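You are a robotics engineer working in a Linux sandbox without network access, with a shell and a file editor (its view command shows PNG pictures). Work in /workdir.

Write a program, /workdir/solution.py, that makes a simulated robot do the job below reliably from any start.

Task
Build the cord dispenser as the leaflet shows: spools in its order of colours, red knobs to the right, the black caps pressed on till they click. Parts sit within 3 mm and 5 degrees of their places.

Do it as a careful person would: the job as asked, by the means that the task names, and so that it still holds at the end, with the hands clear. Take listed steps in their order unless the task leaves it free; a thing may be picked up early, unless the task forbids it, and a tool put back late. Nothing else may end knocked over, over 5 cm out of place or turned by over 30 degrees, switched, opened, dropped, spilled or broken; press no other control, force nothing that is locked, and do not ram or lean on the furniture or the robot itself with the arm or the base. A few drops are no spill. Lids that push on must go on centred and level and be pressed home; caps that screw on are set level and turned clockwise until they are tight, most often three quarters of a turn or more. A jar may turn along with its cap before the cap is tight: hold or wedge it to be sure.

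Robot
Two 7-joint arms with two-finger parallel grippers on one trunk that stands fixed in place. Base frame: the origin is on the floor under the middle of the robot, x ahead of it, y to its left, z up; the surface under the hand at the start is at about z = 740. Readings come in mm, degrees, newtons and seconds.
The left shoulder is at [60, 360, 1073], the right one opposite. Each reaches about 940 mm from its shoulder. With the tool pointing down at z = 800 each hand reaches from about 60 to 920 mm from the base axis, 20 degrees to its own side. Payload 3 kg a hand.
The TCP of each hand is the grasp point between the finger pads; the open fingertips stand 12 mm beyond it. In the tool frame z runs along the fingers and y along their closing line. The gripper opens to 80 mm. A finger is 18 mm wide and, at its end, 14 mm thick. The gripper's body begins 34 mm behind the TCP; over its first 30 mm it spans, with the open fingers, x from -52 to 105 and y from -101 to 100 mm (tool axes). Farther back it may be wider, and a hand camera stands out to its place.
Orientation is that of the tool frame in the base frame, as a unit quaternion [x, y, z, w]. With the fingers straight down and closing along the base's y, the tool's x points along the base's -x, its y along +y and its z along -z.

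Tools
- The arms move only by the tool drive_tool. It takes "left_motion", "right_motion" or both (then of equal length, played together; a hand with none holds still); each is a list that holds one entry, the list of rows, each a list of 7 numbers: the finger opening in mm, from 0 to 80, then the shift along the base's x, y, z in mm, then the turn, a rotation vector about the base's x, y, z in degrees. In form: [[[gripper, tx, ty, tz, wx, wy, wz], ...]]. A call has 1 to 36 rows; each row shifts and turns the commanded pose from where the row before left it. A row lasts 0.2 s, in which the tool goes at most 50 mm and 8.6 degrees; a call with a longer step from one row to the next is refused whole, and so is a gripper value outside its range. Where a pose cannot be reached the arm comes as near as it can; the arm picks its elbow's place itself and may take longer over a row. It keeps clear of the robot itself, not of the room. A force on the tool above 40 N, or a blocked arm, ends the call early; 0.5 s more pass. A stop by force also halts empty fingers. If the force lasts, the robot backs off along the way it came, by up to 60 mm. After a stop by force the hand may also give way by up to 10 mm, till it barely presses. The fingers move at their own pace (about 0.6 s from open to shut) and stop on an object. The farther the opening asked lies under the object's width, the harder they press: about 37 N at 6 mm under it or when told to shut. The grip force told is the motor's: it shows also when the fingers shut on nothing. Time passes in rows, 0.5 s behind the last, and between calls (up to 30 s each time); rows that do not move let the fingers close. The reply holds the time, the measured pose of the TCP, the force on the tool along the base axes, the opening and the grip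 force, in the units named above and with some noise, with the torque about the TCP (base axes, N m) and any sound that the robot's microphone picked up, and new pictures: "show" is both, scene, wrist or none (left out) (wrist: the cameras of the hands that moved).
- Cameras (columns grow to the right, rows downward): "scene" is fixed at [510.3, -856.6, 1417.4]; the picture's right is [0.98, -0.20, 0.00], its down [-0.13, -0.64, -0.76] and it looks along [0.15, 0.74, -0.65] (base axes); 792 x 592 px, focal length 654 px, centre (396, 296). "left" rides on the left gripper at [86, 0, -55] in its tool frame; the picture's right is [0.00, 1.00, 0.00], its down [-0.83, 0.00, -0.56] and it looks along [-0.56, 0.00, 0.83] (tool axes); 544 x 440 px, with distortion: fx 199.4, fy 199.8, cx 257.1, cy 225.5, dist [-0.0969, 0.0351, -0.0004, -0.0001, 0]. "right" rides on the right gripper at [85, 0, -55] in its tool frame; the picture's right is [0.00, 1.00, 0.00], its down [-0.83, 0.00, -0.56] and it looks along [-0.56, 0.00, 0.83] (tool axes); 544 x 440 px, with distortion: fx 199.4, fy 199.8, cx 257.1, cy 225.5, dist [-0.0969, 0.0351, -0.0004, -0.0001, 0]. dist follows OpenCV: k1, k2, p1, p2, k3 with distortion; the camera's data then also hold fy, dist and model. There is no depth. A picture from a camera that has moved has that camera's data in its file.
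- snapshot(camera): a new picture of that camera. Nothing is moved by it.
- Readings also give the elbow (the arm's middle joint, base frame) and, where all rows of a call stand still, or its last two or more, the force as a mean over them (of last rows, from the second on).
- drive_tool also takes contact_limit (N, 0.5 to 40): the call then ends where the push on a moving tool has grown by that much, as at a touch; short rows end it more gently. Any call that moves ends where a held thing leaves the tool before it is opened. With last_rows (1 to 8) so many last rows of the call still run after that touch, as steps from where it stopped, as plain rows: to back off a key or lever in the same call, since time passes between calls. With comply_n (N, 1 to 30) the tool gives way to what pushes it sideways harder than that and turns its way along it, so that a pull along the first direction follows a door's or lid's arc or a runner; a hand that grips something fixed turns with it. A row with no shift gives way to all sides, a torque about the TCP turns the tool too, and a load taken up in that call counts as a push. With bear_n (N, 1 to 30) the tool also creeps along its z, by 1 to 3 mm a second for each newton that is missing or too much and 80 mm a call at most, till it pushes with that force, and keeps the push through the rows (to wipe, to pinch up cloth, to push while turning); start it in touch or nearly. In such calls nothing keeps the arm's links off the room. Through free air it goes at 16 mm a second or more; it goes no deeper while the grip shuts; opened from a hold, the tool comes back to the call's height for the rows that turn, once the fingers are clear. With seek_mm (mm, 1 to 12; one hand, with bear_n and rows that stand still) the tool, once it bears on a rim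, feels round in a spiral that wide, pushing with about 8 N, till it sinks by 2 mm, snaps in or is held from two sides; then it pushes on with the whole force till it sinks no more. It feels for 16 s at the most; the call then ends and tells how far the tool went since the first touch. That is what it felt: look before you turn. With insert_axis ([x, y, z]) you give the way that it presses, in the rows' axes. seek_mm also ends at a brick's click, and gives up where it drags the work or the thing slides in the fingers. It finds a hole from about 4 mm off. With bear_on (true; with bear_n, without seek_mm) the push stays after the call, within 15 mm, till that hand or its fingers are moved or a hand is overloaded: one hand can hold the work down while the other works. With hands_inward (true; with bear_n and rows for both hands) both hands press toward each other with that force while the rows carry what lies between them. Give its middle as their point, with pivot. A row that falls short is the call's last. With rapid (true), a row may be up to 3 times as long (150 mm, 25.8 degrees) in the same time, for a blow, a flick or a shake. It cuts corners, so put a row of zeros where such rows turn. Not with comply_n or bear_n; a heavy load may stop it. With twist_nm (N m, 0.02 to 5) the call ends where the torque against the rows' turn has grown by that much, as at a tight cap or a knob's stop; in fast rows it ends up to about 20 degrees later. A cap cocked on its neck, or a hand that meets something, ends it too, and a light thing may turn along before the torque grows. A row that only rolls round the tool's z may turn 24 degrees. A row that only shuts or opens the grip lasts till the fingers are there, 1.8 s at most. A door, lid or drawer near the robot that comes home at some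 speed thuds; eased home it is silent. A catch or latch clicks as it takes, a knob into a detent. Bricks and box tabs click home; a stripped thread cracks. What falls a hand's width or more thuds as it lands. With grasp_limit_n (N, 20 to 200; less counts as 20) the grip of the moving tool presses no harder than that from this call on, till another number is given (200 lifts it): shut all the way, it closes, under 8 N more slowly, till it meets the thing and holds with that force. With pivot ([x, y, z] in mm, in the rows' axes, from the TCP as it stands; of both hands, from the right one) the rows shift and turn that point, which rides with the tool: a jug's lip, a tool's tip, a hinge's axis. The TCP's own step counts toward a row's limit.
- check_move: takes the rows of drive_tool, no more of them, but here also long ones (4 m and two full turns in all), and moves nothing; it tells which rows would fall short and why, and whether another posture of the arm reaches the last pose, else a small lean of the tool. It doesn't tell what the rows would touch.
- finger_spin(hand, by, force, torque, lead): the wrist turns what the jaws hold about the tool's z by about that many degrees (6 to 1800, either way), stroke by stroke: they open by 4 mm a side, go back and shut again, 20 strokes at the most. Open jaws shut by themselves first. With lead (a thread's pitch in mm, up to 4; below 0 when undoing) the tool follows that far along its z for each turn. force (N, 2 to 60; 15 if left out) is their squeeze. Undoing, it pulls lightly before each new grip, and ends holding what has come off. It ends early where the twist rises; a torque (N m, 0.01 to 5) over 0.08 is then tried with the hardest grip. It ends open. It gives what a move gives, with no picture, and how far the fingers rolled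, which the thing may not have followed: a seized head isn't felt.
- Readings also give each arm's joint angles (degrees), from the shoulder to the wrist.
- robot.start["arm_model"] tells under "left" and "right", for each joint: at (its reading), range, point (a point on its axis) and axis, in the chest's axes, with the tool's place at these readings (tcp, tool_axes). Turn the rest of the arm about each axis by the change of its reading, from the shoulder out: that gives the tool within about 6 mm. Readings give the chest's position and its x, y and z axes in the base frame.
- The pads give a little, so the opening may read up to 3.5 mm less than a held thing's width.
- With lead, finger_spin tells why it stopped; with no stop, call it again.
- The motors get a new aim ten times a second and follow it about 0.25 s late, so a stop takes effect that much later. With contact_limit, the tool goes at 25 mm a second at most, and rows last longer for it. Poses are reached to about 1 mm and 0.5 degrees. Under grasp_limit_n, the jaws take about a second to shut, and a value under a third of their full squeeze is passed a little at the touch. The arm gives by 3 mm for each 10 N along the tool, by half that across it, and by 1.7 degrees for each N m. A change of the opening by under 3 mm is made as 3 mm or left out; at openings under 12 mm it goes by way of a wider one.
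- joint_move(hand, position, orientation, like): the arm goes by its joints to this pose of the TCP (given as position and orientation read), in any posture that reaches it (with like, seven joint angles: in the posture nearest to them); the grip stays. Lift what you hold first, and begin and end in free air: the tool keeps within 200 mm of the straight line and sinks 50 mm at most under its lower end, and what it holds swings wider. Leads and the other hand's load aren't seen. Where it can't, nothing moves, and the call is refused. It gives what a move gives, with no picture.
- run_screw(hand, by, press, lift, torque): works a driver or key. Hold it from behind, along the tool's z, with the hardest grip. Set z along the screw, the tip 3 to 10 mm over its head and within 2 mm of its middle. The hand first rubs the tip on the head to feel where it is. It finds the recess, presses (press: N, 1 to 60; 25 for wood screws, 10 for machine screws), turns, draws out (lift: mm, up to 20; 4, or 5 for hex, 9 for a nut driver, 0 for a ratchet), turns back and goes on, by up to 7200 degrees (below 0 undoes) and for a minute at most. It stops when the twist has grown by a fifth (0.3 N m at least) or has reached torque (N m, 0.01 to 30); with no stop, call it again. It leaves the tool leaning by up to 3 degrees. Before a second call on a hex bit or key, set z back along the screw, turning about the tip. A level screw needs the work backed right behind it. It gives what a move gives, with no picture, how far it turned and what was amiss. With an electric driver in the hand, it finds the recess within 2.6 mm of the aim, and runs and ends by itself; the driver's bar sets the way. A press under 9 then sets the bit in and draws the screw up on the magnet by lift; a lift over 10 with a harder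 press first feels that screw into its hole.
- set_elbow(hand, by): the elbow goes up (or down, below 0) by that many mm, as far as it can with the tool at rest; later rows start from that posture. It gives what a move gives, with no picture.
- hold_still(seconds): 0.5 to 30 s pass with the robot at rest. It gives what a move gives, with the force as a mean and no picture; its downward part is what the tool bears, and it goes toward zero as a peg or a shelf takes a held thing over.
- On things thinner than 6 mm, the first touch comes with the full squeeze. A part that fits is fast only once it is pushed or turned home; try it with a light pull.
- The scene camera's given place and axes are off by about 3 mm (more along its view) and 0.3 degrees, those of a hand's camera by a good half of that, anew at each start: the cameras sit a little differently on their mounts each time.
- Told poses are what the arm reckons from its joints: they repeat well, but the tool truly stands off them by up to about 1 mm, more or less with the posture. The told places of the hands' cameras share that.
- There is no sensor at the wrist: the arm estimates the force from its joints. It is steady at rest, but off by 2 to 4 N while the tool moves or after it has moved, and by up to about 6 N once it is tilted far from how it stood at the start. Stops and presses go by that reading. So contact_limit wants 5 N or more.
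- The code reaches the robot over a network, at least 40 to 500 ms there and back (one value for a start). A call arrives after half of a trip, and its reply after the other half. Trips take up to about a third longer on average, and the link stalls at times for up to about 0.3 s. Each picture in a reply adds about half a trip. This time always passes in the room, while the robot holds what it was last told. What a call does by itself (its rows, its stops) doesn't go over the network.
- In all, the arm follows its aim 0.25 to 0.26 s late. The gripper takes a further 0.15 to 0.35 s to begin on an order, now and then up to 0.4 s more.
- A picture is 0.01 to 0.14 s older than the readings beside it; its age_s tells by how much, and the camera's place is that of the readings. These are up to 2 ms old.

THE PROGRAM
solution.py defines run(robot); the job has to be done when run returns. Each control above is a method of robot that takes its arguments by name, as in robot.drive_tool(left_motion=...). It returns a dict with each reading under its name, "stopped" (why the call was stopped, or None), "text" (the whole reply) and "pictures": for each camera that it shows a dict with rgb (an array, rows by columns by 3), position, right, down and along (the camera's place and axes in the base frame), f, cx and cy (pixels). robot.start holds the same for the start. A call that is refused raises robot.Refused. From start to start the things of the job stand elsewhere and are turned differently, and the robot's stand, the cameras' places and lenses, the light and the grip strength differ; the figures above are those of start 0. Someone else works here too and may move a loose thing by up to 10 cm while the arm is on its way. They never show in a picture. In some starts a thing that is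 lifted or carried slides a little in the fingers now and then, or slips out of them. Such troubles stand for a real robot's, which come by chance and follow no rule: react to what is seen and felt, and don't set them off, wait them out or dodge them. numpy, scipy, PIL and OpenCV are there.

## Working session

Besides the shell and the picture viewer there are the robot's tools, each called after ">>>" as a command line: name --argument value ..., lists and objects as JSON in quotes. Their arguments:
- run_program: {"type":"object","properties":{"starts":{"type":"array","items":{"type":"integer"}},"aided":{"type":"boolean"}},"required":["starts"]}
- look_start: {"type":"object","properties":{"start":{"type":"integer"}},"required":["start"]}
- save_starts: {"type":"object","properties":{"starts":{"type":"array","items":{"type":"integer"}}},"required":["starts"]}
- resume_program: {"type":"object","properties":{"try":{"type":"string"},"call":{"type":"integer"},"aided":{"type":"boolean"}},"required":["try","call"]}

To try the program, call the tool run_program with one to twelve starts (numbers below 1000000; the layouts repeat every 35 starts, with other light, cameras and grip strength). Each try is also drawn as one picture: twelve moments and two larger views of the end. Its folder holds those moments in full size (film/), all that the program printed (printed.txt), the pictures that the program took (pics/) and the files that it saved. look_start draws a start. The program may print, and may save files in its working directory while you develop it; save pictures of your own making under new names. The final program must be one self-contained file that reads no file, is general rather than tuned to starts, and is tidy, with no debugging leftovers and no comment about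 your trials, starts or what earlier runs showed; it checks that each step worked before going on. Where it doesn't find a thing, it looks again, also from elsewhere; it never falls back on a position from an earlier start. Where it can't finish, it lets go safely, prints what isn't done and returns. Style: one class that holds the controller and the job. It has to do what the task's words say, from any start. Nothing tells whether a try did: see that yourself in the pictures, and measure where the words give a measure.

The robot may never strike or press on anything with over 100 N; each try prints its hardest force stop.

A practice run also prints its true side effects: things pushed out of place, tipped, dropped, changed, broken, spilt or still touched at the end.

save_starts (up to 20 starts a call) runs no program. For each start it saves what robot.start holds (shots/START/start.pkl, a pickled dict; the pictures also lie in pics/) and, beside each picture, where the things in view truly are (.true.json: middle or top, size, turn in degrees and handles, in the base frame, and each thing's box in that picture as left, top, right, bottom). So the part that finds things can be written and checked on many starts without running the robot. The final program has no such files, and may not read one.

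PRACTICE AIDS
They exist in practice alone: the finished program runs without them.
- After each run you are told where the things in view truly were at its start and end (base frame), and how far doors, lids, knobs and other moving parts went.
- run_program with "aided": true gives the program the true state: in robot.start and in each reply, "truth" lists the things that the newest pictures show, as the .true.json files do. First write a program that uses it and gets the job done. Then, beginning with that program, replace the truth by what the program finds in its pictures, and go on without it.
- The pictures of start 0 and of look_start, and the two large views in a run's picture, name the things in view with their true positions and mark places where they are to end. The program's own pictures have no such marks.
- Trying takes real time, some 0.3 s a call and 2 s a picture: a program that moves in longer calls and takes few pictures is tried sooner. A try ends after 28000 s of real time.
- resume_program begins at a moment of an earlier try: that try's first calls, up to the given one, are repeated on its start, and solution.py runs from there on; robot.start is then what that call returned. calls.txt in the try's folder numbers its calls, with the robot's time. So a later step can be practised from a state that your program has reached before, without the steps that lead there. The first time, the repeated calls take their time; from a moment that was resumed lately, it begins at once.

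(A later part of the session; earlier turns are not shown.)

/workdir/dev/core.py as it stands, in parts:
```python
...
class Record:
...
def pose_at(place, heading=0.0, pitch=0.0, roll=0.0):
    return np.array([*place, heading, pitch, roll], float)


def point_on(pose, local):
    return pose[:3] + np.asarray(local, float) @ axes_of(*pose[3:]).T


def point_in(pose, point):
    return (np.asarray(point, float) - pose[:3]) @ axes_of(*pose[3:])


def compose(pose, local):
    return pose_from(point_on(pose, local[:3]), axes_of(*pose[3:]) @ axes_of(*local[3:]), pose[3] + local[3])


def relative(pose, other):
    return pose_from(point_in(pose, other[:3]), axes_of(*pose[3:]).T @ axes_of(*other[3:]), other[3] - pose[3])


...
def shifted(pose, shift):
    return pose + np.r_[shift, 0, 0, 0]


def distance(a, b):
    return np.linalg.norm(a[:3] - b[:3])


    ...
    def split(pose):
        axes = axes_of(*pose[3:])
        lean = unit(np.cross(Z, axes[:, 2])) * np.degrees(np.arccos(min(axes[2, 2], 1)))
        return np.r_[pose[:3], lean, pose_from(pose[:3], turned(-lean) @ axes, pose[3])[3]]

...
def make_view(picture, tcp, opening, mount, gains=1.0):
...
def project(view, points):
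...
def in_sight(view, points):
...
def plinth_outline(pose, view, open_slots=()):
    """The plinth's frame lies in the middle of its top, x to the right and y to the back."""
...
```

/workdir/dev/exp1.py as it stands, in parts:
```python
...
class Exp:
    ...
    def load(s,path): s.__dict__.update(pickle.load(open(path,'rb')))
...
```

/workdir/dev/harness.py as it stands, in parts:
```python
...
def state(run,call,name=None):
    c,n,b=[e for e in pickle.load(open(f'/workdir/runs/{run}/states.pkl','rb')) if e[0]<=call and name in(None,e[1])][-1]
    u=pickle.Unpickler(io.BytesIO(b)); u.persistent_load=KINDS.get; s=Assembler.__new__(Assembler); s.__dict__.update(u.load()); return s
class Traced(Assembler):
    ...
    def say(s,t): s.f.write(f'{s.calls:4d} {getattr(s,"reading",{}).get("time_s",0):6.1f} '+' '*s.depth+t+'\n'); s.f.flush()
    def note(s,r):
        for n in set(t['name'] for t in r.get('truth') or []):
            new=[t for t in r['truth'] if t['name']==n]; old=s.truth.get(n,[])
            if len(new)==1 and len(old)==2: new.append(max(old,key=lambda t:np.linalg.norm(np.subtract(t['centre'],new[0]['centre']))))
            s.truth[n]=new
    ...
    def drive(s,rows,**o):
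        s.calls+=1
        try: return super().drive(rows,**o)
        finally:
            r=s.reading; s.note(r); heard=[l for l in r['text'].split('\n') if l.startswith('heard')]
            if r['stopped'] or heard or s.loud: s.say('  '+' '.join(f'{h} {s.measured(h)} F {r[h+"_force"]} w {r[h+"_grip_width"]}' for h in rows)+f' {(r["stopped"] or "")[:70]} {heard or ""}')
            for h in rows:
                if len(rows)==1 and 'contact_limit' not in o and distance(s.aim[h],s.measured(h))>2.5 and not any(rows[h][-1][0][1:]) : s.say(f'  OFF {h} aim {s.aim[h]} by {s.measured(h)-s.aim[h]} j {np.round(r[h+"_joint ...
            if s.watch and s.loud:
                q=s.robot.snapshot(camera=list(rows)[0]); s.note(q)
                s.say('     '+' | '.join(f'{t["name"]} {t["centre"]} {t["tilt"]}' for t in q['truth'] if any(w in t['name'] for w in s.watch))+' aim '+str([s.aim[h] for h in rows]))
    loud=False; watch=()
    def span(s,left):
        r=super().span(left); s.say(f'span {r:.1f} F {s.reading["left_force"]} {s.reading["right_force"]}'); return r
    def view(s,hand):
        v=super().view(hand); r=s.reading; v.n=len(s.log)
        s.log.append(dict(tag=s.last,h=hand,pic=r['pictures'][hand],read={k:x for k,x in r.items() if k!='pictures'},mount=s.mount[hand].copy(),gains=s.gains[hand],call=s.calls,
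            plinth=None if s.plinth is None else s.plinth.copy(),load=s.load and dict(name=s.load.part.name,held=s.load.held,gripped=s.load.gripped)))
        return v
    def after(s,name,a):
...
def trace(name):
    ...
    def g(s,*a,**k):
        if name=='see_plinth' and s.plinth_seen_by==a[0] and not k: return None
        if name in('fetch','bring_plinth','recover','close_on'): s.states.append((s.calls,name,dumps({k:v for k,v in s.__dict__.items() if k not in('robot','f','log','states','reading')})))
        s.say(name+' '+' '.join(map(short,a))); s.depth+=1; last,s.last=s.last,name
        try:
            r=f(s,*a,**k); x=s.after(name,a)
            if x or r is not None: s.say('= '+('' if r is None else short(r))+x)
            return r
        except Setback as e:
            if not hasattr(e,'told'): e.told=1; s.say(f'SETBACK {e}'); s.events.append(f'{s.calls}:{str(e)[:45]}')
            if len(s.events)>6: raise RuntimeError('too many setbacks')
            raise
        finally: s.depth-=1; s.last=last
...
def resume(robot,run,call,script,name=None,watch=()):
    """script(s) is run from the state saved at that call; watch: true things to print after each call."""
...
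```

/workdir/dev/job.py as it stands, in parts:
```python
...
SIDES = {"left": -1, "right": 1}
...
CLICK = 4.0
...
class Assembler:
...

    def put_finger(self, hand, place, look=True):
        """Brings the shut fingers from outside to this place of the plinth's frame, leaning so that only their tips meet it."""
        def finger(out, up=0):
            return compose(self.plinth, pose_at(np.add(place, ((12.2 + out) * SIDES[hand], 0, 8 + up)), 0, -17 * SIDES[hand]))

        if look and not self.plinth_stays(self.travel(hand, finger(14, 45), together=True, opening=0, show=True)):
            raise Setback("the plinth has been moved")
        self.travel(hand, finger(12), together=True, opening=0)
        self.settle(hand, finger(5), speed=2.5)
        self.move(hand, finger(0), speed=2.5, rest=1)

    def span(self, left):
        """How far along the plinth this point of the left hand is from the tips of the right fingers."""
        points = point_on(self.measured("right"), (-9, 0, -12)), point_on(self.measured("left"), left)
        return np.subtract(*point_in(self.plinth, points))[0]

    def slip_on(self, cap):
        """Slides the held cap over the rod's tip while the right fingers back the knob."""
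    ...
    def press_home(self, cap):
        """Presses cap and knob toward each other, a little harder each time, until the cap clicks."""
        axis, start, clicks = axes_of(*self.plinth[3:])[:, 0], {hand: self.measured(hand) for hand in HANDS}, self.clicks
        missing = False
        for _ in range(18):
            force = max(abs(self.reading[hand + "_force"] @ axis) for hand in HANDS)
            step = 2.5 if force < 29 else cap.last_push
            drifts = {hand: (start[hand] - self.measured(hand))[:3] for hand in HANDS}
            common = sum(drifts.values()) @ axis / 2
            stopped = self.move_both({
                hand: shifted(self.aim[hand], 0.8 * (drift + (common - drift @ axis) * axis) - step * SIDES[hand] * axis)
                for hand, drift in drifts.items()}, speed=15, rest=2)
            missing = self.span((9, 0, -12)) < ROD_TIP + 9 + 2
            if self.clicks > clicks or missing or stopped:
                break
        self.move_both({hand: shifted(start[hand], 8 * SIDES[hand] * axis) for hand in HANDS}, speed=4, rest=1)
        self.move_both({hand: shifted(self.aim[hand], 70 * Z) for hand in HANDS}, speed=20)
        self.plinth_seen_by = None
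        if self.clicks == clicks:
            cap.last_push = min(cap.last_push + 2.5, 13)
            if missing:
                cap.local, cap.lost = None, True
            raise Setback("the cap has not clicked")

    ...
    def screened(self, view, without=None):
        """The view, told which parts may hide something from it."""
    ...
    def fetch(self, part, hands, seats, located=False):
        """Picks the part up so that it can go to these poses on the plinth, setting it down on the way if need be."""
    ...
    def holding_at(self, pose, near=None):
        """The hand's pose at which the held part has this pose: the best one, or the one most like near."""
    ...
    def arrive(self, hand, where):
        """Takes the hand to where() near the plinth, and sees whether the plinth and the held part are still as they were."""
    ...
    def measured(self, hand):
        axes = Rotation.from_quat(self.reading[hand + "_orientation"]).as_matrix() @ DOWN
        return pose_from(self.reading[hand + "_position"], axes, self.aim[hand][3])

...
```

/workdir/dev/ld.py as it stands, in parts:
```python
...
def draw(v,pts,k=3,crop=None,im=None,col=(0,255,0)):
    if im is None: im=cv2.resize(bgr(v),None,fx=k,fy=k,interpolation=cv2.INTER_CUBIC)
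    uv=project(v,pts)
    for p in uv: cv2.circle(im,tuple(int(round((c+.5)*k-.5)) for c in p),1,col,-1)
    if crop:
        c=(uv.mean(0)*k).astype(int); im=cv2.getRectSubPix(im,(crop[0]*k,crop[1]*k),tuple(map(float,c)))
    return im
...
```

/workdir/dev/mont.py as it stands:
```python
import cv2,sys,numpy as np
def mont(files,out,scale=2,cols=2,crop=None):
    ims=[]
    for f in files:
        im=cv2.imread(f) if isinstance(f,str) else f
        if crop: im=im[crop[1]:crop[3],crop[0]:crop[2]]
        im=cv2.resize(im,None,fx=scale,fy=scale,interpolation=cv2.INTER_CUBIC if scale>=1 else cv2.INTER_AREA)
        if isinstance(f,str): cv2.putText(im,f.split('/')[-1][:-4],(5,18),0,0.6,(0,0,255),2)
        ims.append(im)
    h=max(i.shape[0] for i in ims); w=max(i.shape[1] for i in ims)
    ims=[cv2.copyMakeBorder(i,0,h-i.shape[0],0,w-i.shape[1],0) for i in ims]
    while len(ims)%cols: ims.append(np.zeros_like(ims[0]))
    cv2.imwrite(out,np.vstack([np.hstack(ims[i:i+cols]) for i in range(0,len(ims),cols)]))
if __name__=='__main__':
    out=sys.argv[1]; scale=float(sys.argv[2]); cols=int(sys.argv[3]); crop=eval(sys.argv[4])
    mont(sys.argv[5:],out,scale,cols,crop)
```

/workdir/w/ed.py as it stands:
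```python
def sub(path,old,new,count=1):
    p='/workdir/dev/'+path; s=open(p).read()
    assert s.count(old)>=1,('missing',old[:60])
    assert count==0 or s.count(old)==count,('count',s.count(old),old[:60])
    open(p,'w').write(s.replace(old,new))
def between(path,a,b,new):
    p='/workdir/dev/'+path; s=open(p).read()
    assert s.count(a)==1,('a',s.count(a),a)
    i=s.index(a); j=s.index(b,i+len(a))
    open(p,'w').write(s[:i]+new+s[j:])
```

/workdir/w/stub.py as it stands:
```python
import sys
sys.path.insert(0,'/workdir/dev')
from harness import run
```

```bash
cd /workdir; cat > w/q.py <<'E'
import sys,pickle
d=pickle.load(open('/workdir/runs/028_start2/data.pkl','rb'))
for e in d:
    if 255<=e['call']<=365:
        print(e['call'],e['h'],[ (t['name'][-3:],t['centre'],t['yaw'],t['tilt']) for t in e['read']['truth'] if 'cap' in t['name'] or 'rod' in t['name'] and 'board' not in t['name']][:4])
print([t for t in d[-1]['read']['truth'] if 'cap' in t['name']])
st=pickle.load(open('/workdir/runs/028_start2/states.pkl','rb')); print([(c,n) for c,n,_ in st if c>200])
E
python3 w/q.py | cut -c1-330; sed -n 1,202p dev/exp1.py | grep -n -i -A25 "def cap" | head -60; ls w
```

```text
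276 left [('rod', [632.0, -75.0, 786.0], -172.0, 87), ('rod', [688.0, -76.0, 784.0], -175.0, 89), ('cap', [635.0, 20.0, 790.0], -74.0, 87)]
277 left [('rod', [632.0, -75.0, 786.0], -172.0, 87), ('rod', [688.0, -76.0, 784.0], -175.0, 89), ('cap', [697.0, 157.0, 761.0], 2.0, 90), ('cap', [635.0, 20.0, 790.0], -74.0, 87)]
278 left [('rod', [632.0, -75.0, 786.0], -172.0, 87), ('rod', [688.0, -76.0, 784.0], -175.0, 89), ('cap', [697.0, 157.0, 761.0], 2.0, 90), ('cap', [635.0, 20.0, 790.0], -74.0, 87)]
283 right [('rod', [632.0, -75.0, 786.0], -172.0, 87), ('rod', [688.0, -76.0, 784.0], -175.0, 89), ('cap', [697.0, 157.0, 761.0], 2.0, 90), ('cap', [635.0, 20.0, 790.0], -74.0, 87)]
303 left [('rod', [632.0, -74.0, 785.0], -178.0, 88), ('rod', [688.0, -76.0, 783.0], -177.0, 89), ('cap', [635.0, 20.0, 789.0], -175.0, 88)]
304 left [('rod', [632.0, -74.0, 785.0], -178.0, 88), ('rod', [688.0, -76.0, 783.0], -177.0, 89), ('cap', [697.0, 157.0, 761.0], 2.0, 90), ('cap', [635.0, 20.0, 789.0], -175.0, 88)]
305 left [('rod', [632.0, -74.0, 785.0], -178.0, 88), ('rod', [688.0, -76.0, 783.0], -177.0, 89), ('cap', [697.0, 157.0, 761.0], 2.0, 90), ('cap', [635.0, 20.0, 789.0], -175.0, 88)]
310 right [('rod', [632.0, -74.0, 785.0], -178.0, 88), ('rod', [688.0, -76.0, 783.0], -177.0, 89), ('cap', [697.0, 157.0, 761.0], 2.0, 90), ('cap', [635.0, 20.0, 789.0], -175.0, 88)]
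327 left [('rod', [632.0, -74.0, 786.0], -177.0, 87), ('rod', [688.0, -76.0, 784.0], -175.0, 89), ('cap', [635.0, 19.0, 790.0], -171.0, 87)]
328 left [('rod', [632.0, -74.0, 786.0], -177.0, 87), ('rod', [688.0, -76.0, 784.0], -175.0, 89), ('cap', [697.0, 157.0, 761.0], 2.0, 90), ('cap', [635.0, 19.0, 790.0], -171.0, 87)]
329 left [('rod', [632.0, -74.0, 786.0], -177.0, 87), ('rod', [688.0, -76.0, 784.0], -175.0, 89), ('cap', [697.0, 157.0, 761.0], 2.0, 90), ('cap', [635.0, 19.0, 790.0], -171.0, 87)]
330 left [('rod', [632.0, -74.0, 786.0], -177.0, 87), ('rod', [688.0, -76.0, 784.0], -175.0, 89), ('cap', [697.0, 157.0, 761.0], 2.0, 90), ('cap', [635.0, 19.0, 790.0], -171.0, 87)]
331 left [('rod', [632.0, -74.0, 786.0], -177.0, 87), ('rod', [688.0, -76.0, 784.0], -175.0, 89), ('cap', [697.0, 157.0, 761.0], 2.0, 90), ('cap', [635.0, 19.0, 790.0], -171.0, 87)]
336 left [('rod', [632.0, -74.0, 786.0], -177.0, 87), ('rod', [688.0, -76.0, 784.0], -175.0, 89), ('cap', [688.0, 59.0, 817.0], -2.0, 90), ('cap', [635.0, 19.0, 790.0], -171.0, 87)]
337 right [('rod', [632.0, -74.0, 786.0], -177.0, 87), ('rod', [688.0, -76.0, 784.0], -175.0, 89), ('cap', [689.0, 58.0, 817.0], -3.0, 90), ('cap', [635.0, 19.0, 790.0], -171.0, 87)]
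365 right [('rod', [631.0, -73.0, 782.0], 179.0, 90), ('rod', [687.0, -74.0, 782.0], -1.0, 90), ('cap', [688.0, 19.0, 782.0], -1.0, 90), ('cap', [632.0, 20.0, 782.0], 179.0, 90)]
[{'name': 'rod cap', 'centre': [688.0, 19.0, 782.0], 'size': [20.0, 20.0, 18.0], 'yaw': -1.0, 'tilt': 90, 'foot_top_z': [770.0, 794.0]}, {'name': 'rod cap', 'centre': [632.0, 20.0, 782.0], 'size': [20.0, 20.0, 18.0], 'yaw': 179.0, 'tilt': 90, 'foot_top_z': [770.0, 795.0]}]
[(210, 'bring_plinth'), (212, 'fetch'), (212, 'close_on'), (237, 'fetch'), (240, 'close_on'), (272, 'recover'), (299, 'recover'), (328, 'fetch'), (331, 'close_on'), (371, 'close_on'), (379, 'recover')]
a.png
a.py
b.png
c.png
cal0.pkl
cal14.pkl
cal15.pkl
e1.py
ed.py
hist.py
m0.png
m12.png
m24.png
o.png
pads.pkl
pairs.py
q.py
spoolpairs.pkl
stub.py
t1.py
t2.py
t3.py
t4.py
t5.py
t6.py
t_rows.py
t_slide.py
t_slide2.py
tr.sh
why.py
```

```bash
cd /workdir; python3 - <<'E'
import re
s=open('dev/harness.py').read()
s=s.replace("""q=s.robot.snapshot(camera=list(rows)[0]); s.note(q)
                s.say('     '+' | '.join(f'{t["name"]} {t["centre"]} {t["tilt"]}' for t in q['truth'] if any(w in t['name'] for w in s.watch))+' aim '+str([s.aim[h] for h in rows]))""",
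"""q=s.robot.snapshot(camera=s.watch_cam or list(rows)[0]); s.note(q)
                s.say('     '+' | '.join(f'{t["name"].split()[-1]} {np.round(point_in(s.plinth,t["centre"])).astype(int)} {t["tilt"]} {t.get("foot_top_z")}' for t in q['truth'] if any(t['name'].endswith(w) for w in s.watch) and distance(np.array(t['centre']),s.plinth)<125))""")
s=s.replace("loud=False; watch=()","loud=False; watch=(); watch_cam=None")
open('dev/harness.py','w').write(s)
E
cat > solution.py <<'E'
import sys
sys.path.insert(0,'/workdir/dev')
from harness import *
def script(s):
    cap,rod=s.caps[0],s.rods[0]
    behind_knob, behind_cap = rod.seat[:3] + (9 + CLICK / 2) * X, cap.seat[:3] - (9 + CLICK / 2) * X
    s.fetch(cap, ("left",), [shifted(cap.seat, -2 * X), shifted(cap.seat, -20 * X)])
    s.arrive("left", lambda: shifted(s.holding_at(compose(s.plinth, shifted(cap.seat, -40 * X))), 35 * Z))
    s.put_finger("right", behind_knob)
    s.loud=True; s.watch_cam='left'
    s.slip_on(cap)
    s.put_finger("left", behind_cap, look=False)
    s.press_home(cap)
def run(robot): resume(robot,'028_start2',237,script,'fetch',('cheek','cap','rod'))
E
head -c 600 runs/028_start2/calls.txt; sed -n 235,242p runs/028_start2/calls.txt | cut -c1-150
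```

```text
1 2.3 s drive_tool
2 4.9 s drive_tool
3 7.9 s drive_tool
4 17.3 s drive_tool
5 21.2 s drive_tool
6 24.1 s drive_tool
7 27.0 s drive_tool
8 30.0 s drive_tool
9 33.5 s drive_tool
10 37.3 s drive_tool
11 38.6 s drive_tool
12 41.8 s drive_tool
13 43.9 s drive_tool
14 45.3 s drive_tool
15 49.1 s drive_tool
16 51.4 s drive_tool
17 53.4 s drive_tool
18 55.5 s drive_tool
19 58.9 s drive_tool
20 62.4 s drive_tool
21 65.7 s drive_tool
22 68.2 s drive_tool
23 70.3 s drive_tool
24 73.5 s drive_tool
25 74.9 s drive_tool
26 77.0 s drive_tool
27 84.8 s drive_tool
28 87.8 s drive_tool
29 90.5 s drive_tool
30 235 669.0 s drive_tool
236 673.1 s drive_tool
237 677.2 s drive_tool
238 681.8 s drive_tool
239 685.2 s drive_tool
240 687.6 s drive_tool
241 689.8 s drive_tool
242 692.1 s drive_tool
```

>>> resume_program --try "028_start2" --call 237 --aided true

```text
start 2: the program ran to its end; ended at 745 s after 50 calls; force stops 0; side effects: none; picture: runs/029_start2/film.png
truly, at the start (base frame, mm): dispenser plinth middle [798.0, -148.0, 757.0], turned -112.0 degrees; dispenser cheek middle [846.0, -371.0, 781.0], turned -90.0 degrees; dispenser cheek middle [845.0, -451.0, 781.0], turned -90.0 degrees; cherry cord spool middle [817.0, 80.0, 765.0], turned 0.0 degrees; tangerine cord spool middle [755.0, 160.0, 765.0], turned 0.0 degrees; canary cord spool middle [879.0, 80.0, 765.0], turned 0.0 degrees; fern cord spool middle [755.0, 80.0, 765.0], turned 0.0 degrees; cobalt cord spool middle [879.0, 160.0, 765.0], turned 0.0 degrees; iris cord spool middle [817.0, 160.0, 765.0], turned 0.0 degrees; spool rod middle [695.0, -412.0, 767.0], turned 180.0 degrees; spool rod middle [750.0, -412.0, 767.0], turned 180.0 degrees; rod cap middle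 [694.0, 160.0, 761.0], turned 180.0 degrees; rod cap middle [694.0, 80.0, 761.0], turned 180.0 degrees; rod board middle [790.0, -411.0, 753.0], turned -90.0 degrees; calculator middle [400.0, -630.0, 810.0], turned 174.0 degrees; spool board middle [790.0, 120.0, 749.0], turned -90.0 degrees
truly, at the end (base frame, mm): dispenser plinth middle [657.0, -71.0, 757.0], turned -90.0 degrees; dispenser cheek middle [657.0, -145.0, 782.0], turned -90.0 degrees; dispenser cheek middle [659.0, 3.0, 787.0], turned -90.0 degrees; cherry cord spool middle [631.0, -25.0, 784.0], turned -133.0 degrees; tangerine cord spool middle [630.0, -71.0, 783.0], turned -41.0 degrees; canary cord spool middle [629.0, -117.0, 782.0], turned -1.0 degrees; fern cord spool middle [686.0, -25.0, 783.0], turned 0.0 degrees; cobalt cord spool middle [686.0, -72.0, 783.0], turned 0.0 degrees; iris cord spool middle [686.0, -118.0, 782.0], turned -2.0 degrees; spool rod middle [630.0, -75.0, 785.0], turned -156.0 degrees; spool rod middle [686.0, -76.0, 783.0], turned -176.0 degrees; rod cap middle [632.0, 18.0, 789.0], turned -15.0 degrees; spool board middle [792.0, 120.0, 749.0], turned -89.0 degrees; rod board middle [790.0, -411.0, 753.0], turned -90.0 degrees; clasp tin middle [848.0, 375.0, 756.0], turned -90.0 degrees; leaflet middle [1042.0, -151.0, 873.0], turned -89.0 degrees
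worst 53.5 far 1 dispenser cheek [-0.5  2.   5.3] 4; cherry cord spool [-0.3  2.   1.7] 43; tangerine cord spool [-0.   1.   0.7] 41; spool rod [1.2 1.  1.2] 4; spool rod [0.2 1.  3.2] 24; rod cap [0.2 3.  7.2] 15 []
```

```bash
cd /workdir; grep -v "measure \[" runs/029_start2/trace.txt | sed -n '/slip_on/,$p' | cut -c1-330 | head -80
```

```text
 252  709.9 slip_on first cap
 253  712.3    left [631.5  35.3 790.9 -90.5  -0.1   0.1] F [-0.3, -1.5, 1.7] w 18.9  
 253  712.3       cheek [74  1 14] 0 [752.0, 813.0] | cheek [-75   1  14] 0 [752.0, 813.0] | rod [  5 -27  14] 90 [770.0, 794.0] | rod [ 5 29 14] 90 [770.0, 794.0] | cap [-105  -27   14] 90 [772.0, 792.0]
 254  714.8    left [631.   18.8 790.9 -90.5  -0.1   0.1] F [1.0, -0.6, 1.2] w 18.9  
 254  714.8       cheek [74  1 14] 0 [752.0, 813.0] | cheek [-75   0  15] 0 [752.0, 813.0] | rod [  6 -28  14] 90 [770.0, 794.0] | rod [ 5 28 14] 90 [770.0, 794.0] | cap [-89 -28  14] 90 [771.0, 792.0]
 254  714.8  span 189.0 F [1.0, -0.6, 1.2] [0.4, -1.7, 2.4]
 255  716.4    left [631.   18.8 790.9 -90.5  -0.1   0.1] F [0.7, -0.5, 1.0] w 18.9  
 255  716.4       cheek [74  1 14] 0 [752.0, 813.0] | cheek [-75   0  15] 0 [752.0, 813.0] | rod [  6 -28  14] 90 [770.0, 794.0] | rod [ 5 28 14] 90 [770.0, 794.0] | cap [-89 -28  14] 90 [771.0, 792.0]
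 255  716.4  let_go [630.9  18.4 781.9 -90.6   0.    0. ] [-89.2 -28.   13.9   0.    0.    0. ]
 256  719.8     left [631.1  18.7 832.4 -90.5  -0.1   0.1] F [0.4, -1.4, 0.2] w 29.7  
 256  719.8        cheek [74  1 14] 0 [752.0, 813.0] | cheek [-75   0  14] 0 [752.0, 813.0] | rod [  6 -28  14] 90 [770.0, 794.0] | rod [ 5 28 14] 90 [770.0, 794.0] | cap [-89 -28  14] 91 [771.0, 792.0]
 256  719.8 put_finger left [-100.2  -28.    13.9]
 257  722.7    left [631.7  53.6 789.5 -90.8  17.    0. ] F [-0.7, -1.1, 2.7] w 0.0  
 257  722.7       cheek [74  1 14] 0 [752.0, 813.0] | cheek [-75   0  14] 0 [752.0, 813.0] | rod [  5 -28  14] 90 [770.0, 794.0] | rod [ 5 28 14] 90 [770.0, 794.0] | cap [-89 -28  14] 91 [771.0, 792.0]
 258  724.8    left [631.7  46.5 789.9 -90.8  17.    0. ] F [-0.6, -0.7, 2.5] w 0.0  
 258  724.8       cheek [74  1 14] 0 [752.0, 813.0] | cheek [-75   0  14] 0 [752.0, 813.0] | rod [  5 -28  14] 90 [770.0, 794.0] | rod [ 5 28 14] 90 [770.0, 794.0]
 259  726.5    left [631.5  41.9 790.  -90.8  17.    0. ] F [-0.5, -1.3, 2.4] w 0.0  
 259  726.5       cheek [74  1 14] 0 [752.0, 813.0] | cheek [-75   0  14] 0 [752.0, 813.0] | rod [  5 -28  14] 90 [770.0, 794.0] | rod [ 5 28 14] 90 [770.0, 794.0]
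 259  726.5 press_home first cap
 260  728.2    left [631.7  40.2 790.2 -90.8  17.    0. ] F [0.0, 1.5, 3.0] w 0.0 right [ 629.  -181.   790.1  -90.2  -17.2    0.2] F [-0.4, -4.2, 0.2] w 0.0  
 260  728.2       cheek [74  1 14] 0 [752.0, 813.0] | cheek [-75   0  14] 0 [752.0, 813.0] | rod [  4 -28  14] 90 [770.0, 794.0] | rod [ 5 28 14] 90 [770.0, 794.0]
 260  728.2  span 197.0 F [0.0, 1.5, 3.0] [-0.4, -4.2, 0.2]
 261  730.0    left [632.   39.7 790.  -90.6  16.8   0. ] F [-0.1, 7.0, 3.6] w 0.0 right [ 628.7 -181.2  790.   -90.4  -17.     0.4] F [0.3, -7.8, 0.0] w 0.0  
 261  730.0       cheek [74  1 14] 0 [752.0, 813.0] | cheek [-75   0  14] 0 [752.0, 813.0] | rod [  4 -28  14] 90 [770.0, 794.0] | rod [ 5 28 14] 90 [770.0, 794.0]
 261  730.0  span 196.7 F [-0.1, 7.0, 3.6] [0.3, -7.8, 0.0]
 262  731.7    left [632.1  39.5 789.4 -90.6  16.7   0. ] F [-0.3, 11.3, 3.6] w 0.0 right [ 628.9 -181.3  789.2  -90.7  -16.8   -0.2] F [0.3, -12.9, 0.8] w 0.0  
 262  731.7       cheek [74  1 14] 0 [752.0, 813.0] | cheek [-75   0  14] 0 [752.0, 813.0] | rod [  4 -28  14] 90 [770.0, 794.0] | rod [ 5 28 14] 90 [770.0, 794.0]
 262  731.7  span 196.7 F [-0.3, 11.3, 3.6] [0.3, -12.9, 0.8]
 263  733.4    left [631.9  39.8 789.7 -90.5  16.5  -0. ] F [0.0, 16.1, 3.3] w 0.0 right [ 628.5 -180.4  790.   -90.9  -16.7   -0. ] F [0.3, -17.0, -0.1] w 0.0  
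 263  733.4       cheek [74  1 14] 0 [752.0, 813.0] | cheek [-75   0  14] 0 [752.0, 813.0] | rod [  4 -28  14] 90 [770.0, 794.0] | rod [ 5 28 14] 90 [770.0, 794.0]
 263  733.4  span 196.1 F [0.0, 16.1, 3.3] [0.3, -17.0, -0.1]
 264  735.1    left [632.3  39.2 789.5 -90.3  16.4  -0.1] F [-0.3, 19.9, 2.3] w 0.0 right [ 628.9 -180.4  789.6  -91.   -16.6   -0.2] F [-0.9, -20.7, -1.4] w 0.0  
 264  735.1       cheek [75  1 15] 0 [752.0, 813.0] | cheek [-75   2  17] 3 [752.0, 818.0] | rod [  4 -27  17] 88 [771.0, 799.0] | rod [ 5 29 15] 90 [770.0, 795.0] | cap [-90 -26  19] 93 [776.0, 799.0]
 264  735.1  span 195.5 F [-0.3, 19.9, 2.3] [-0.9, -20.7, -1.4]
 265  736.8    left [632.4  39.7 788.9 -90.2  16.2  -0.1] F [-0.2, 24.0, 0.8] w 0.0 right [ 628.8 -179.9  789.4  -91.1  -16.4   -0.2] F [0.3, -25.6, -1.0] w 0.0  
 265  736.8       cheek [74  1 15] 1 [752.0, 814.0] | cheek [-75   2  18] 3 [752.0, 819.0] | rod [  3 -27  18] 88 [772.0, 799.0] | rod [ 5 29 15] 90 [770.0, 795.0] | cap [-90 -26  20] 93 [776.0, 799.0]
 265  736.8  span 195.6 F [-0.2, 24.0, 0.8] [0.3, -25.6, -1.0]
 266  738.6    left [632.5  38.8 789.5 -90.   16.1  -0.2] F [0.4, 28.5, -0.5] w 0.0 right [ 628.7 -179.7  789.3  -91.3  -16.2   -0.1] F [-0.5, -29.1, -1.9] w 0.0  ['heard: snap']
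 266  738.6       cheek [74  1 15] 1 [752.0, 814.0] | cheek [-75   2  19] 4 [753.0, 821.0] | rod [  3 -26  19] 88 [772.0, 801.0] | rod [ 5 30 16] 89 [770.0, 797.0] | cap [-90 -25  22] 90 [779.0, 801.0]
 266  738.6  span 194.6 F [0.4, 28.5, -0.5] [-0.5, -29.1, -1.9]
 267  741.3    left [631.8  49.6 790.4 -90.8  17.1  -0. ] F [-1.1, -3.2, 2.8] w 0.0 right [ 628.5 -190.6  789.7  -90.4  -17.     0. ] F [-0.6, 0.7, 0.7] w 0.0  
 267  741.3       cheek [74  0 14] 0 [752.0, 813.0] | cheek [-74   0  19] 4 [753.0, 821.0] | rod [  4 -28  17] 88 [770.0, 800.0] | rod [ 5 28 15] 89 [770.0, 796.0] | cap [-89 -27  21] 88 [777.0, 801.0]
 268  743.2    left [632.   50.2 859.7 -90.8  17.   -0.1] F [-0.6, -0.9, 0.6] w 0.0 right [ 627.8 -191.6  859.6  -90.4  -17.     0. ] F [-0.3, -0.5, 0.0] w 0.0  
 268  743.2       cheek [74  0 14] 0 [752.0, 813.0] | cheek [-74   0  19] 4 [753.0, 821.0] | rod [  4 -28  17] 88 [770.0, 800.0] | rod [ 5 28 15] 89 [770.0, 796.0] | cap [-89 -27  21] 88 [777.0, 801.0]
 268  743.2 dispenser cheek [ 0.5 -0.   0.3] 0
 268  743.2 dispenser cheek [-0.5  2.   5.3] 4
 268  743.2 fern cord spool [-0.3  1.   0.7] 0
 268  743.2 cobalt cord spool [1.  1.  0.7] 0
 268  743.2 iris cord spool [ 1.3  1.  -0.3] 2.0
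 268  743.2 cherry cord spool [-0.3  2.   1.7] 43.0
 268  743.2 tangerine cord spool [-0.   1.   0.7] 41.0
 268  743.2 canary cord spool [ 0.3 -0.  -0.3] 1.0
 268  743.2 spool rod [1.2 1.  1.2] 4.0
 268  743.2 spool rod [0.2 1.  3.2] 24.0
 268  743.2 rod cap [  0.2 -53.    7.2] 15.0
 268  743.2 rod cap [0.2 3.  7.2] 15.0
 268  743.2 VERDICT worst 53.5 far 1 dispenser cheek [-0.5  2.   5.3] 4; cherry cord spool [-0.3  2.   1.7] 43; tangerine cord spool [-0.   1.   0.7] 41; spool rod [1.2 1.  1.2] 4; spool rod [0.2 1.  3.2] 24; rod cap [0.2 3.  7.2] 15 | []
```

```bash
cd /workdir/w; python3 - <<'E'
from ed import *
between('job.py','    def put_finger(self','        if look and not','''    def put_finger(self, hand, place, look=True):
        """Brings the flat side of the shut fingers from outside to this place of the plinth's frame."""
        def finger(out, up=0):
            return compose(self.plinth, pose_at(np.add(place, ((9.2 + out) * SIDES[hand], 0, 4 + up))))

''')
sub('job.py','point_on(self.measured("right"), (-9, 0, -12))','point_on(self.measured("right"), (-9, 0, -4))')
sub('job.py','self.span((9, 0, -12))','self.span((9, 0, -4))')
E
cd ..; sed -i 's/    s.press_home(cap)/    s.press_home(cap); s.loud=False; cap,rod=s.caps[1],s.rods[1]; f=s.press_home\n    def g(cap): s.loud=True; f(cap)\n    s.press_home=g; s.set_cap(cap,rod)/; s/    s.loud=True; s.watch_cam=.left./    s.watch_cam="left"/; s/^    s.put_finger("left", behind_cap, look=False)/    s.loud=True; s.put_finger("left", behind_cap, look=False)/' solution.py; sed -i "s/s.states.append((s.calls,name,dumps({k:v for k,v in s.__dict__.items() if k not in('robot','f','log','states','reading')})))/s.states.append((s.calls,name,dumps({k:v for k,v in s.__dict__.items() if k not in('robot','f','log','states','reading')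 and not callable(v)})))/" dev/harness.py; cat solution.py
```

```text
import sys
sys.path.insert(0,'/workdir/dev')
from harness import *
def script(s):
    cap,rod=s.caps[0],s.rods[0]
    behind_knob, behind_cap = rod.seat[:3] + (9 + CLICK / 2) * X, cap.seat[:3] - (9 + CLICK / 2) * X
    s.fetch(cap, ("left",), [shifted(cap.seat, -2 * X), shifted(cap.seat, -20 * X)])
    s.arrive("left", lambda: shifted(s.holding_at(compose(s.plinth, shifted(cap.seat, -40 * X))), 35 * Z))
    s.put_finger("right", behind_knob)
    s.watch_cam="left"
    s.slip_on(cap)
    s.loud=True; s.put_finger("left", behind_cap, look=False)
    s.press_home(cap); s.loud=False; cap,rod=s.caps[1],s.rods[1]; f=s.press_home
    def g(cap): s.loud=True; f(cap)
    s.press_home=g; s.set_cap(cap,rod)
def run(robot): resume(robot,'028_start2',237,script,'fetch',('cheek','cap','rod'))
```

>>> resume_program --try "028_start2" --call 237 --aided true

```text
start 2: the program ran to its end; ended at 818 s after 88 calls; force stops 0; side effects: none; picture: runs/030_start2/film.png
truly, at the start (base frame, mm): dispenser plinth middle [798.0, -148.0, 757.0], turned -112.0 degrees; dispenser cheek middle [846.0, -371.0, 781.0], turned -90.0 degrees; dispenser cheek middle [845.0, -451.0, 781.0], turned -90.0 degrees; cherry cord spool middle [817.0, 80.0, 765.0], turned 0.0 degrees; tangerine cord spool middle [755.0, 160.0, 765.0], turned 0.0 degrees; canary cord spool middle [879.0, 80.0, 765.0], turned 0.0 degrees; fern cord spool middle [755.0, 80.0, 765.0], turned 0.0 degrees; cobalt cord spool middle [879.0, 160.0, 765.0], turned 0.0 degrees; iris cord spool middle [817.0, 160.0, 765.0], turned 0.0 degrees; spool rod middle [695.0, -412.0, 767.0], turned 180.0 degrees; spool rod middle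 [750.0, -412.0, 767.0], turned 180.0 degrees; rod cap middle [694.0, 160.0, 761.0], turned 180.0 degrees; rod cap middle [694.0, 80.0, 761.0], turned 180.0 degrees; rod board middle [790.0, -411.0, 753.0], turned -90.0 degrees; calculator middle [400.0, -630.0, 810.0], turned 174.0 degrees; spool board middle [790.0, 120.0, 749.0], turned -90.0 degrees
truly, at the end (base frame, mm): dispenser plinth middle [659.0, -71.0, 757.0], turned -91.0 degrees; dispenser cheek middle [658.0, -145.0, 782.0], turned -91.0 degrees; dispenser cheek middle [659.0, 4.0, 782.0], turned -91.0 degrees; cherry cord spool middle [632.0, -25.0, 783.0], turned -1.0 degrees; tangerine cord spool middle [631.0, -72.0, 782.0], turned -1.0 degrees; canary cord spool middle [630.0, -117.0, 782.0], turned -1.0 degrees; cobalt cord spool middle [686.0, -72.0, 783.0], turned -1.0 degrees; iris cord spool middle [686.0, -117.0, 782.0], turned -2.0 degrees; spool rod middle [630.0, -75.0, 782.0], turned 179.0 degrees; spool rod middle [686.0, -75.0, 782.0], turned 179.0 degrees; rod cap middle [687.0, 18.0, 782.0], turned 179.0 degrees; rod cap middle [631.0, 18.0, 782.0], turned 179.0 degrees; spool board middle [793.0, 120.0, 749.0], turned -89.0 degrees; rod board middle [790.0, -411.0, 753.0], turned -90.0 degrees; leaflet middle [1042.0, -151.0, 873.0], turned -89.0 degrees
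worst 2.0 far 0  []
```

```bash
cd /workdir; grep -v "measure \[" runs/030_start2/trace.txt | sed -n '/slip_on/,$p' | grep -v span | cut -c1-230 | sed 's/\[[0-9.]*, [0-9.]*\]//g' | head -80
```

```text
 253  711.1 slip_on first cap
 256  716.5  let_go [630.9  18.4 781.9 -90.6   0.    0. ] [-89.2 -28.   13.9   0.    0.    0. ]
 257  719.8 put_finger left [-100.2  -28.    13.9]
 258  721.8    left [631.4  49.9 786.5 -90.5   0.2   0. ] F [-0.3, -2.9, 2.2] w 0.0  
 258  721.8       cheek [74  1 14] 0  | cheek [-75   0  14] 0  | rod [  6 -28  14] 90  | rod [ 5 28 14] 90  | cap [-89 -28  14] 91 
 259  723.9    left [631.1  43.3 785.6 -90.5   0.   -0.2] F [0.2, -1.7, 1.5] w 0.0  
 259  723.9       cheek [74  1 14] 0  | cheek [-75   0  14] 0  | rod [  6 -28  14] 90  | rod [ 5 28 14] 90  | cap [-89 -28  14] 91 
 260  725.7    left [631.7  38.1 786.1 -90.6   0.    0. ] F [-0.7, -1.4, 2.3] w 0.0  
 260  725.7       cheek [74  1 14] 0  | cheek [-75   0  14] 0  | rod [  6 -28  14] 90  | rod [ 5 28 14] 90  | cap [-89 -28  14] 91 
 260  725.7 press_home first cap
 261  727.4    left [631.8  36.7 786.1 -90.5   0.   -0.2] F [-0.5, 2.3, 3.3] w 0.0 right [ 628.8 -178.4  785.9  -90.6    0.    -0.2] F [-0.7, -3.4, 1.4] w 0.0  
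 261  727.4       cheek [74  1 14] 0  | cheek [-75   0  14] 0  | rod [  4 -27  14] 90  | rod [ 5 29 14] 90  | cap [-90 -27  14] 90 
 262  729.2    left [631.8  36.5 786.  -90.5  -0.1  -0.1] F [-1.0, 6.7, 4.2] w 0.0 right [ 628.7 -178.5  785.9  -90.8    0.1   -0.2] F [-1.4, -7.9, 2.2] w 0.0  
 262  729.2       cheek [74  1 14] 0  | cheek [-75   1  14] 0  | rod [  4 -27  14] 90  | rod [ 5 29 14] 90  | cap [-90 -27  14] 90 
 263  730.9    left [631.9  36.4 786.  -90.5  -0.2  -0.2] F [-2.4, 13.2, 5.9] w 0.0 right [ 628.7 -178.5  785.9  -90.9    0.2   -0.3] F [-1.6, -12.5, 2.8] w 0.0  
 263  730.9       cheek [75  1 14] 0  | cheek [-74   1  14] 0  | rod [  5 -27  14] 90  | rod [ 5 29 14] 90  | cap [-89 -27  14] 90 
 264  732.6    left [631.8  36.3 786.1 -90.2  -0.3  -0.2] F [-1.1, 16.9, 4.4] w 0.0 right [ 628.8 -178.4  785.9  -90.8    0.2    0.2] F [-3.6, -18.0, 4.0] w 0.0  
 264  732.6       cheek [74  1 14] 0  | cheek [-75   1  14] 0  | rod [  4 -27  14] 90  | rod [ 5 29 14] 90  | cap [-90 -27  14] 90 
 265  734.7    left [631.9  36.4 786.1 -90.2  -0.4  -0.2] F [-2.7, 20.9, 5.8] w 0.0 right [ 628.9 -178.3  786.   -90.9    0.2    0.1] F [-4.1, -22.6, 4.7] w 0.0  
 265  734.7       cheek [74  1 14] 0  | cheek [-75   1  14] 0  | rod [  4 -27  14] 90  | rod [ 5 29 14] 90  | cap [-90 -27  14] 90 
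 266  736.4    left [632.2  36.2 786.1 -90.1  -0.5  -0.3] F [-4.2, 27.3, 8.8] w 0.0 right [ 629.3 -178.3  786.1  -91.     0.3    0.2] F [-4.2, -27.0, 5.5] w 0.0  
 266  736.4       cheek [74  1 14] 0  | cheek [-75   1  14] 0  | rod [  4 -27  14] 90  | rod [ 5 29 14] 90  | cap [-89 -27  14] 90 
 267  738.7    left [632.2  35.4 786.3 -90.   -0.5  -0.3] F [-4.4, 29.8, 9.0] w 0.0 right [ 629.3 -178.2  786.1  -91.1    0.4    0.1] F [-4.9, -31.5, 6.5] w 0.0  ['heard: snap']
 267  738.7       cheek [74  1 14] 0  | cheek [-75   1  14] 0  | rod [  4 -27  14] 90  | rod [ 5 29 14] 90  | cap [-89 -27  14] 90 
 268  741.4    left [632.3  45.2 786.2 -90.5   0.1  -0.1] F [-0.9, -3.6, 2.9] w 0.0 right [ 628.  -187.8  785.9  -90.4   -0.1    0.2] F [-0.8, 1.5, 1.2] w 0.0  
 268  741.4       cheek [74  1 14] 0  | cheek [-75   1  14] 0  | rod [  4 -27  14] 90  | rod [ 5 29 14] 90  | cap [-89 -27  14] 90 
 269  743.4    left [632.4  46.  856.3 -90.5   0.1  -0.1] F [0.4, -1.1, 0.0] w 0.0 right [ 628.2 -188.   855.4  -90.4   -0.1    0.2] F [-0.9, -1.3, -1.0] w 0.0  
 269  743.4       cheek [74  1 14] 0  | cheek [-75   1  14] 0  | rod [  4 -27  14] 90  | rod [ 5 29 14] 90  | cap [-89 -27  14] 90 
 269  743.4 set_cap second cap second rod
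 269  743.4  see_plinth left
 272  752.7   = [v5 v6] plinth [658.2 -70.9 768.1 -90.5] true-est [ 0.8 -0.1 -0.5] red [-45.8 -28.   14.5   0. ] orange [  1.4 -28.   14.5   0. ] yellow [ 45.7 -28.   14.5   0. ] green [-45.9  28.   14.5   0. ] blue [ 0.8 28.  14.
 272  752.7  fetch second cap [left] [[-91.2  28.   13.9   0.    0.    0. ] [-109.2   28.    13.9    0.     0.     0. ]]
 272  752.7   locate second cap
 272  752.7    examine second cap [693.  159.5 764.3  89.2   0.    0. ]
 274  761.3     facing_bore left [697.5 156.7 760.   90.8   0.    0. ]
 275  763.7      = [697.5 156.7 760.  270.8   0.    0. ]
 275  763.7     = [697.5 156.7 760.  270.8   0.    0. ]
 275  763.7    =  [697.5 156.7 760.  270.8   0.    0. ] true-est [-0.3 -0.5  1. ] yaw 2.0 tilt 90
 275  763.7   close_on second cap plan(left [-1.   0.   8.3  0.   0.   0. ] at [697.5 157.7 768.3 -89.2   0.    0. ] cost 2)
 279  771.6    =  w 18.9
 280  772.9   = left
 281  775.7  plinth_stays v10
 281  775.7   = True
 281  775.7  note_slide v10
 281  775.7   =  held-gripped [ 0.  0.  0.  0. -0.  0.] true-est [-0.8 -0.5  1. ] yaw 0.0 tilt 90
 281  775.7  put_finger right [99.8 28.  13.9]
 282  779.8   plinth_stays v11
 282  779.8    = True
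 285  784.8  slip_on second cap
 289  791.8   let_go [687.1  18.  782.  -90.5   0.    0. ] [-89.2  28.   13.9   0.    0.    0. ]
 290  795.0  put_finger left [-100.2   28.    13.9]
 294  802.3  press_home second cap
 295  803.7     left [687.4  36.3 786.1 -90.2  -0.    0.2] F [-0.2, 2.2, 2.3] w 0.0 right [ 684.9 -178.6  786.2  -90.5   -0.2    0.1] F [0.2, -3.3, -0.4] w 0.0  
 295  803.7        cheek [74  0 14] 0  | cheek [-75   0  14] 0  | rod [  4 -27  14] 90  | rod [ 5 29 14] 90  | cap [-90  28  14] 90  | cap [-89 -28  14] 90 [772
 296  805.4     left [687.7  36.4 786.  -90.2  -0.1   0.1] F [-0.6, 5.3, 2.9] w 0.0 right [ 685.  -178.3  786.2  -90.6   -0.1    0.1] F [-0.7, -7.7, 0.0] w 0.0  
 296  805.4        cheek [74  0 14] 0  | cheek [-75   0  14] 0  | rod [  4 -27  14] 90  | rod [ 4 29 14] 90  | cap [-90  29  14] 90  | cap [-89 -28  14] 90 [772
 297  807.2     left [687.8  36.3 786.  -90.2  -0.2   0.1] F [-0.3, 9.9, 3.7] w 0.0 right [ 685.1 -178.2  786.2  -90.6    0.     0. ] F [-1.9, -12.1, 0.8] w 0.0  
 297  807.2        cheek [74  0 15] 0  | cheek [-75   1  14] 0  | rod [  4 -27  14] 90  | rod [ 4 29 14] 90  | cap [-90  29  14] 90  | cap [-89 -27  14] 90 [772
 298  808.9     left [688.1  36.7 785.9 -90.   -0.3   0.2] F [-1.2, 14.5, 4.9] w 0.0 right [ 685.3 -177.8  786.2  -90.8    0.2    0. ] F [-3.6, -17.7, 2.0] w 0.0  
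 298  808.9        cheek [74  0 15] 0  | cheek [-75   1  14] 0  | rod [  4 -27  14] 90  | rod [ 4 29 14] 90  | cap [-90  29  14] 90  | cap [-89 -27  14] 90 [772
 299  810.6     left [688.1  36.7 785.9 -90.1  -0.2  -0.2] F [-1.1, 19.1, 5.9] w 0.0 right [ 685.3 -177.7  786.2  -91.     0.2    0. ] F [-2.0, -22.3, 1.8] w 0.0  
 299  810.6        cheek [74  0 14] 0  | cheek [-75   1  14] 0  | rod [  4 -27  14] 90  | rod [ 4 29 14] 90  | cap [-90  29  14] 90  | cap [-89 -27  14] 90 [772
 300  812.3     left [688.   35.7 786.2 -90.1  -0.3  -0.3] F [-3.0, 24.4, 7.6] w 0.0 right [ 685.3 -177.6  786.2  -91.1    0.3    0. ] F [-2.1, -26.5, 2.0] w 0.0  ['heard: snap']
 300  812.3        cheek [74  0 14] 0  | cheek [-75   1  15] 0  | rod [  4 -27  14] 90  | rod [ 4 29 14] 90  | cap [-89  29  14] 90  | cap [-89 -27  14] 90 [772
 301  814.9     left [687.6  46.9 785.9 -90.3   0.   -0.2] F [0.3, -2.7, 1.6] w 0.0 right [ 684.2 -188.8  787.   -90.5   -0.2    0.1] F [-0.1, 0.6, 0.8] w 0.0  
 301  814.9        cheek [74  0 14] 0  | cheek [-75   0  14] 0  | rod [  4 -28  14] 90  | rod [ 4 28 14] 90  | cap [-89  28  14] 90  | cap [-89 -28  14] 90 [772
 302  816.9     left [687.1  47.  855.3 -90.3  -0.1  -0.2] F [-0.4, -1.7, 1.0] w 0.0 right [ 684.5 -188.8  856.4  -90.5   -0.2    0.1] F [0.1, 0.0, -1.1] w 0.0  
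 302  816.9        cheek [74  0 14] 0  | cheek [-75   0  14] 0  | rod [  4 -28  14] 90  | rod [ 4 28 14] 90  | cap [-89  28  14] 90  | cap [-89 -28  14] 90 [772
 302  816.9 dispenser cheek [0.5 0.3 0.3] 0
 302  816.9 dispenser cheek [-1.5 -1.3  0.3] 0
 302  816.9 fern cord spool [-0.8  0.2  0.7] 0
 302  816.9 cobalt cord spool [ 0.5 -1.   0.7] 0
 302  816.9 iris cord spool [-0.2 -0.2 -0.3] 1.0
 302  816.9 cherry cord spool [0.2 0.2 0.7] 0
 302  816.9 tangerine cord spool [ 1.5  0.  -0.3] 0
 302  816.9 canary cord spool [ 0.8 -0.2 -0.3] 0
 302  816.9 spool rod [-0.3 -0.9  0.2] 0
 302  816.9 spool rod [ 0.7 -0.9  0.2] 0
 302  816.9 rod cap [-0.3 -1.6  0.2] 0
 302  816.9 rod cap [ 0.7 -1.5  0.2] 0
```

```bash
cd /workdir; cat > w/q.py <<'E'
import sys; sys.path.insert(0,'/workdir/dev')
from ld import *
import glob,os
from harness import state
ims=[]
for run in sorted(glob.glob('/workdir/runs/02[6-8]_*')):
    run=os.path.basename(run)
    if not os.path.exists(f'/workdir/runs/{run}/data.pkl'): continue
    d=load(run); L=open(f'/workdir/runs/{run}/trace.txt').read().split('\n')
    for i,l in enumerate(L):
        if 'plinth_stays v' in l:
            n=int(l.split('v')[-1]); e=d[n]; res=L[i+1].split()[-1]
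            try: s=state(run,e['call'])
            except IndexError: continue
            v=make_view(e['pic'],e['read'][e['h']+'_position'],e['read'][e['h']+'_grip_width'],e['mount'],e['gains'])
            t=[t for t in e['truth'] if t['name']=='dispenser plinth']
            if res!='True' or e['tag']=='set_rod':
                slots=[np.sign(c.seat[0]) for c in s.cheeks if c.local is None]
                s.load=None; s.screened(v)
                P=e['plinth']
                pose,score=fit([v],lambda p,v: plinth_outline(p,v,slots),P,[3,3,0,2,0,0],widths=(5,3,2))
                o=plinth_outline(P,v,slots); keep=(o[:,10]>0)&in_sight(v,o[:,:3])
                px=np.linalg.norm(project(v,plinth_outline(pose,v,slots)[keep,:3])-project(v,o[keep,:3]),axis=1)
                print(run,n,e['tag'],res,'score %.2f'%score,relative(P,pose)[[0,1,3]],'n',keep.sum(),'px %.1f'%px.mean(),'true',t and relative(P,pose_at(t[0]['centre'],t[0]['yaw']))[[0,1,3]])
                if res!='True': ims.append(draw(v,o[keep,:3],2,(200,140)))
cv2.imwrite('/workdir/w/a.png',np.hstack(ims[:4]))
E
python3 w/q.py
```

```text
026_start1 65 set_rod True score 0.85 [ 4.1 -0.2  0.1] n 50 px 3.0 true [ 0.1  0.2 -0.2]
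026_start1 73 set_rod True score 0.73 [ 4.2  0.4 -0.3] n 52 px 3.0 true [ 0.3  0.1 -0.3]
026_start3 82 set_rod True score 0.94 [ 1.7  0.1 -0.1] n 52 px 1.2 true [-0.2 -0.2 -0.1]
026_start3 90 set_rod True score 0.94 [ 1.6  0.6 -0. ] n 52 px 1.2 true [ 0.1  0.2 -0.3]
027_start1 5 set_cap False score 0.49 [-0.4  0.6  0. ] n 46 px 0.6 true [ 0.2 -0.  -0.2]
028_start0 71 set_rod False score 0.69 [ 2.6 -2.   0.9] n 50 px 2.1 true [-0.4 -0.9 -0.1]
028_start0 80 set_rod True score 0.87 [ 2.8 -0.5 -0.1] n 52 px 2.0 true [-0.4 -0.8 -0. ]
028_start0 86 set_rod True score 0.81 [ 2.4 -0.5 -0.1] n 51 px 1.9 true [-0.1 -0.8 -0.4]
028_start2 69 set_rod True score 0.83 [ 4.  -0.6  0. ] n 51 px 2.9 true [ 0.1  0.3 -0. ]
028_start2 75 set_rod True score 0.67 [ 4.7  0.1 -0.7] n 51 px 3.6 true [ 0.2  0.  -0.1]
028_start4 74 set_rod True score 0.87 [ 3.6 -1.2  0.2] n 51 px 2.7 true [-0.7 -0.4  0.2]
028_start4 79 put_finger False score 0.55 [-0.5  1.2  0.5] n 67 px 0.9 true [-0.5 -0.2  0.2]
028_start4 88 set_rod False score 0.80 [ 4.4 -1.   0.4] n 53 px 3.2 true [-0.6 -0.2  0.2]
028_start4 97 set_rod False score 0.69 [ 5.9 -1.5  0.9] n 52 px 4.3 true [-0.6 -0.2  0.2]
028_start4 106 set_rod False score 0.63 [ 4.7 -1.8  1.5] n 52 px 3.4 true [-0.4 -0.2  0.2]
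028_start5 72 set_rod False score 0.83 [ 5.4 -0.5  0.2] n 52 px 3.8 true [-0.2 -0.1 -0. ]
028_start5 81 set_rod False score 0.77 [ 4.3 -1.2  0.9] n 52 px 3.1 true [-0.2  0.  -0. ]
028_start5 90 set_rod True score 0.69 [ 1.9  0.1 -0.4] n 51 px 1.4 true [-0.3 -0.1 -0. ]
028_start5 96 set_rod True score 0.81 [ 1.2 -0.1  0.1] n 52 px 0.9 true [-0.2 -0.  -0. ]
028_start7 62 set_rod True score 0.98 [ 1.2 -0.   0.2] n 52 px 0.9 true [0.1 0.9 0.1]
028_start7 68 set_rod True score 0.96 [ 1.6  0.5 -0.3] n 52 px 1.1 true [-0.   0.6  0.1]
```

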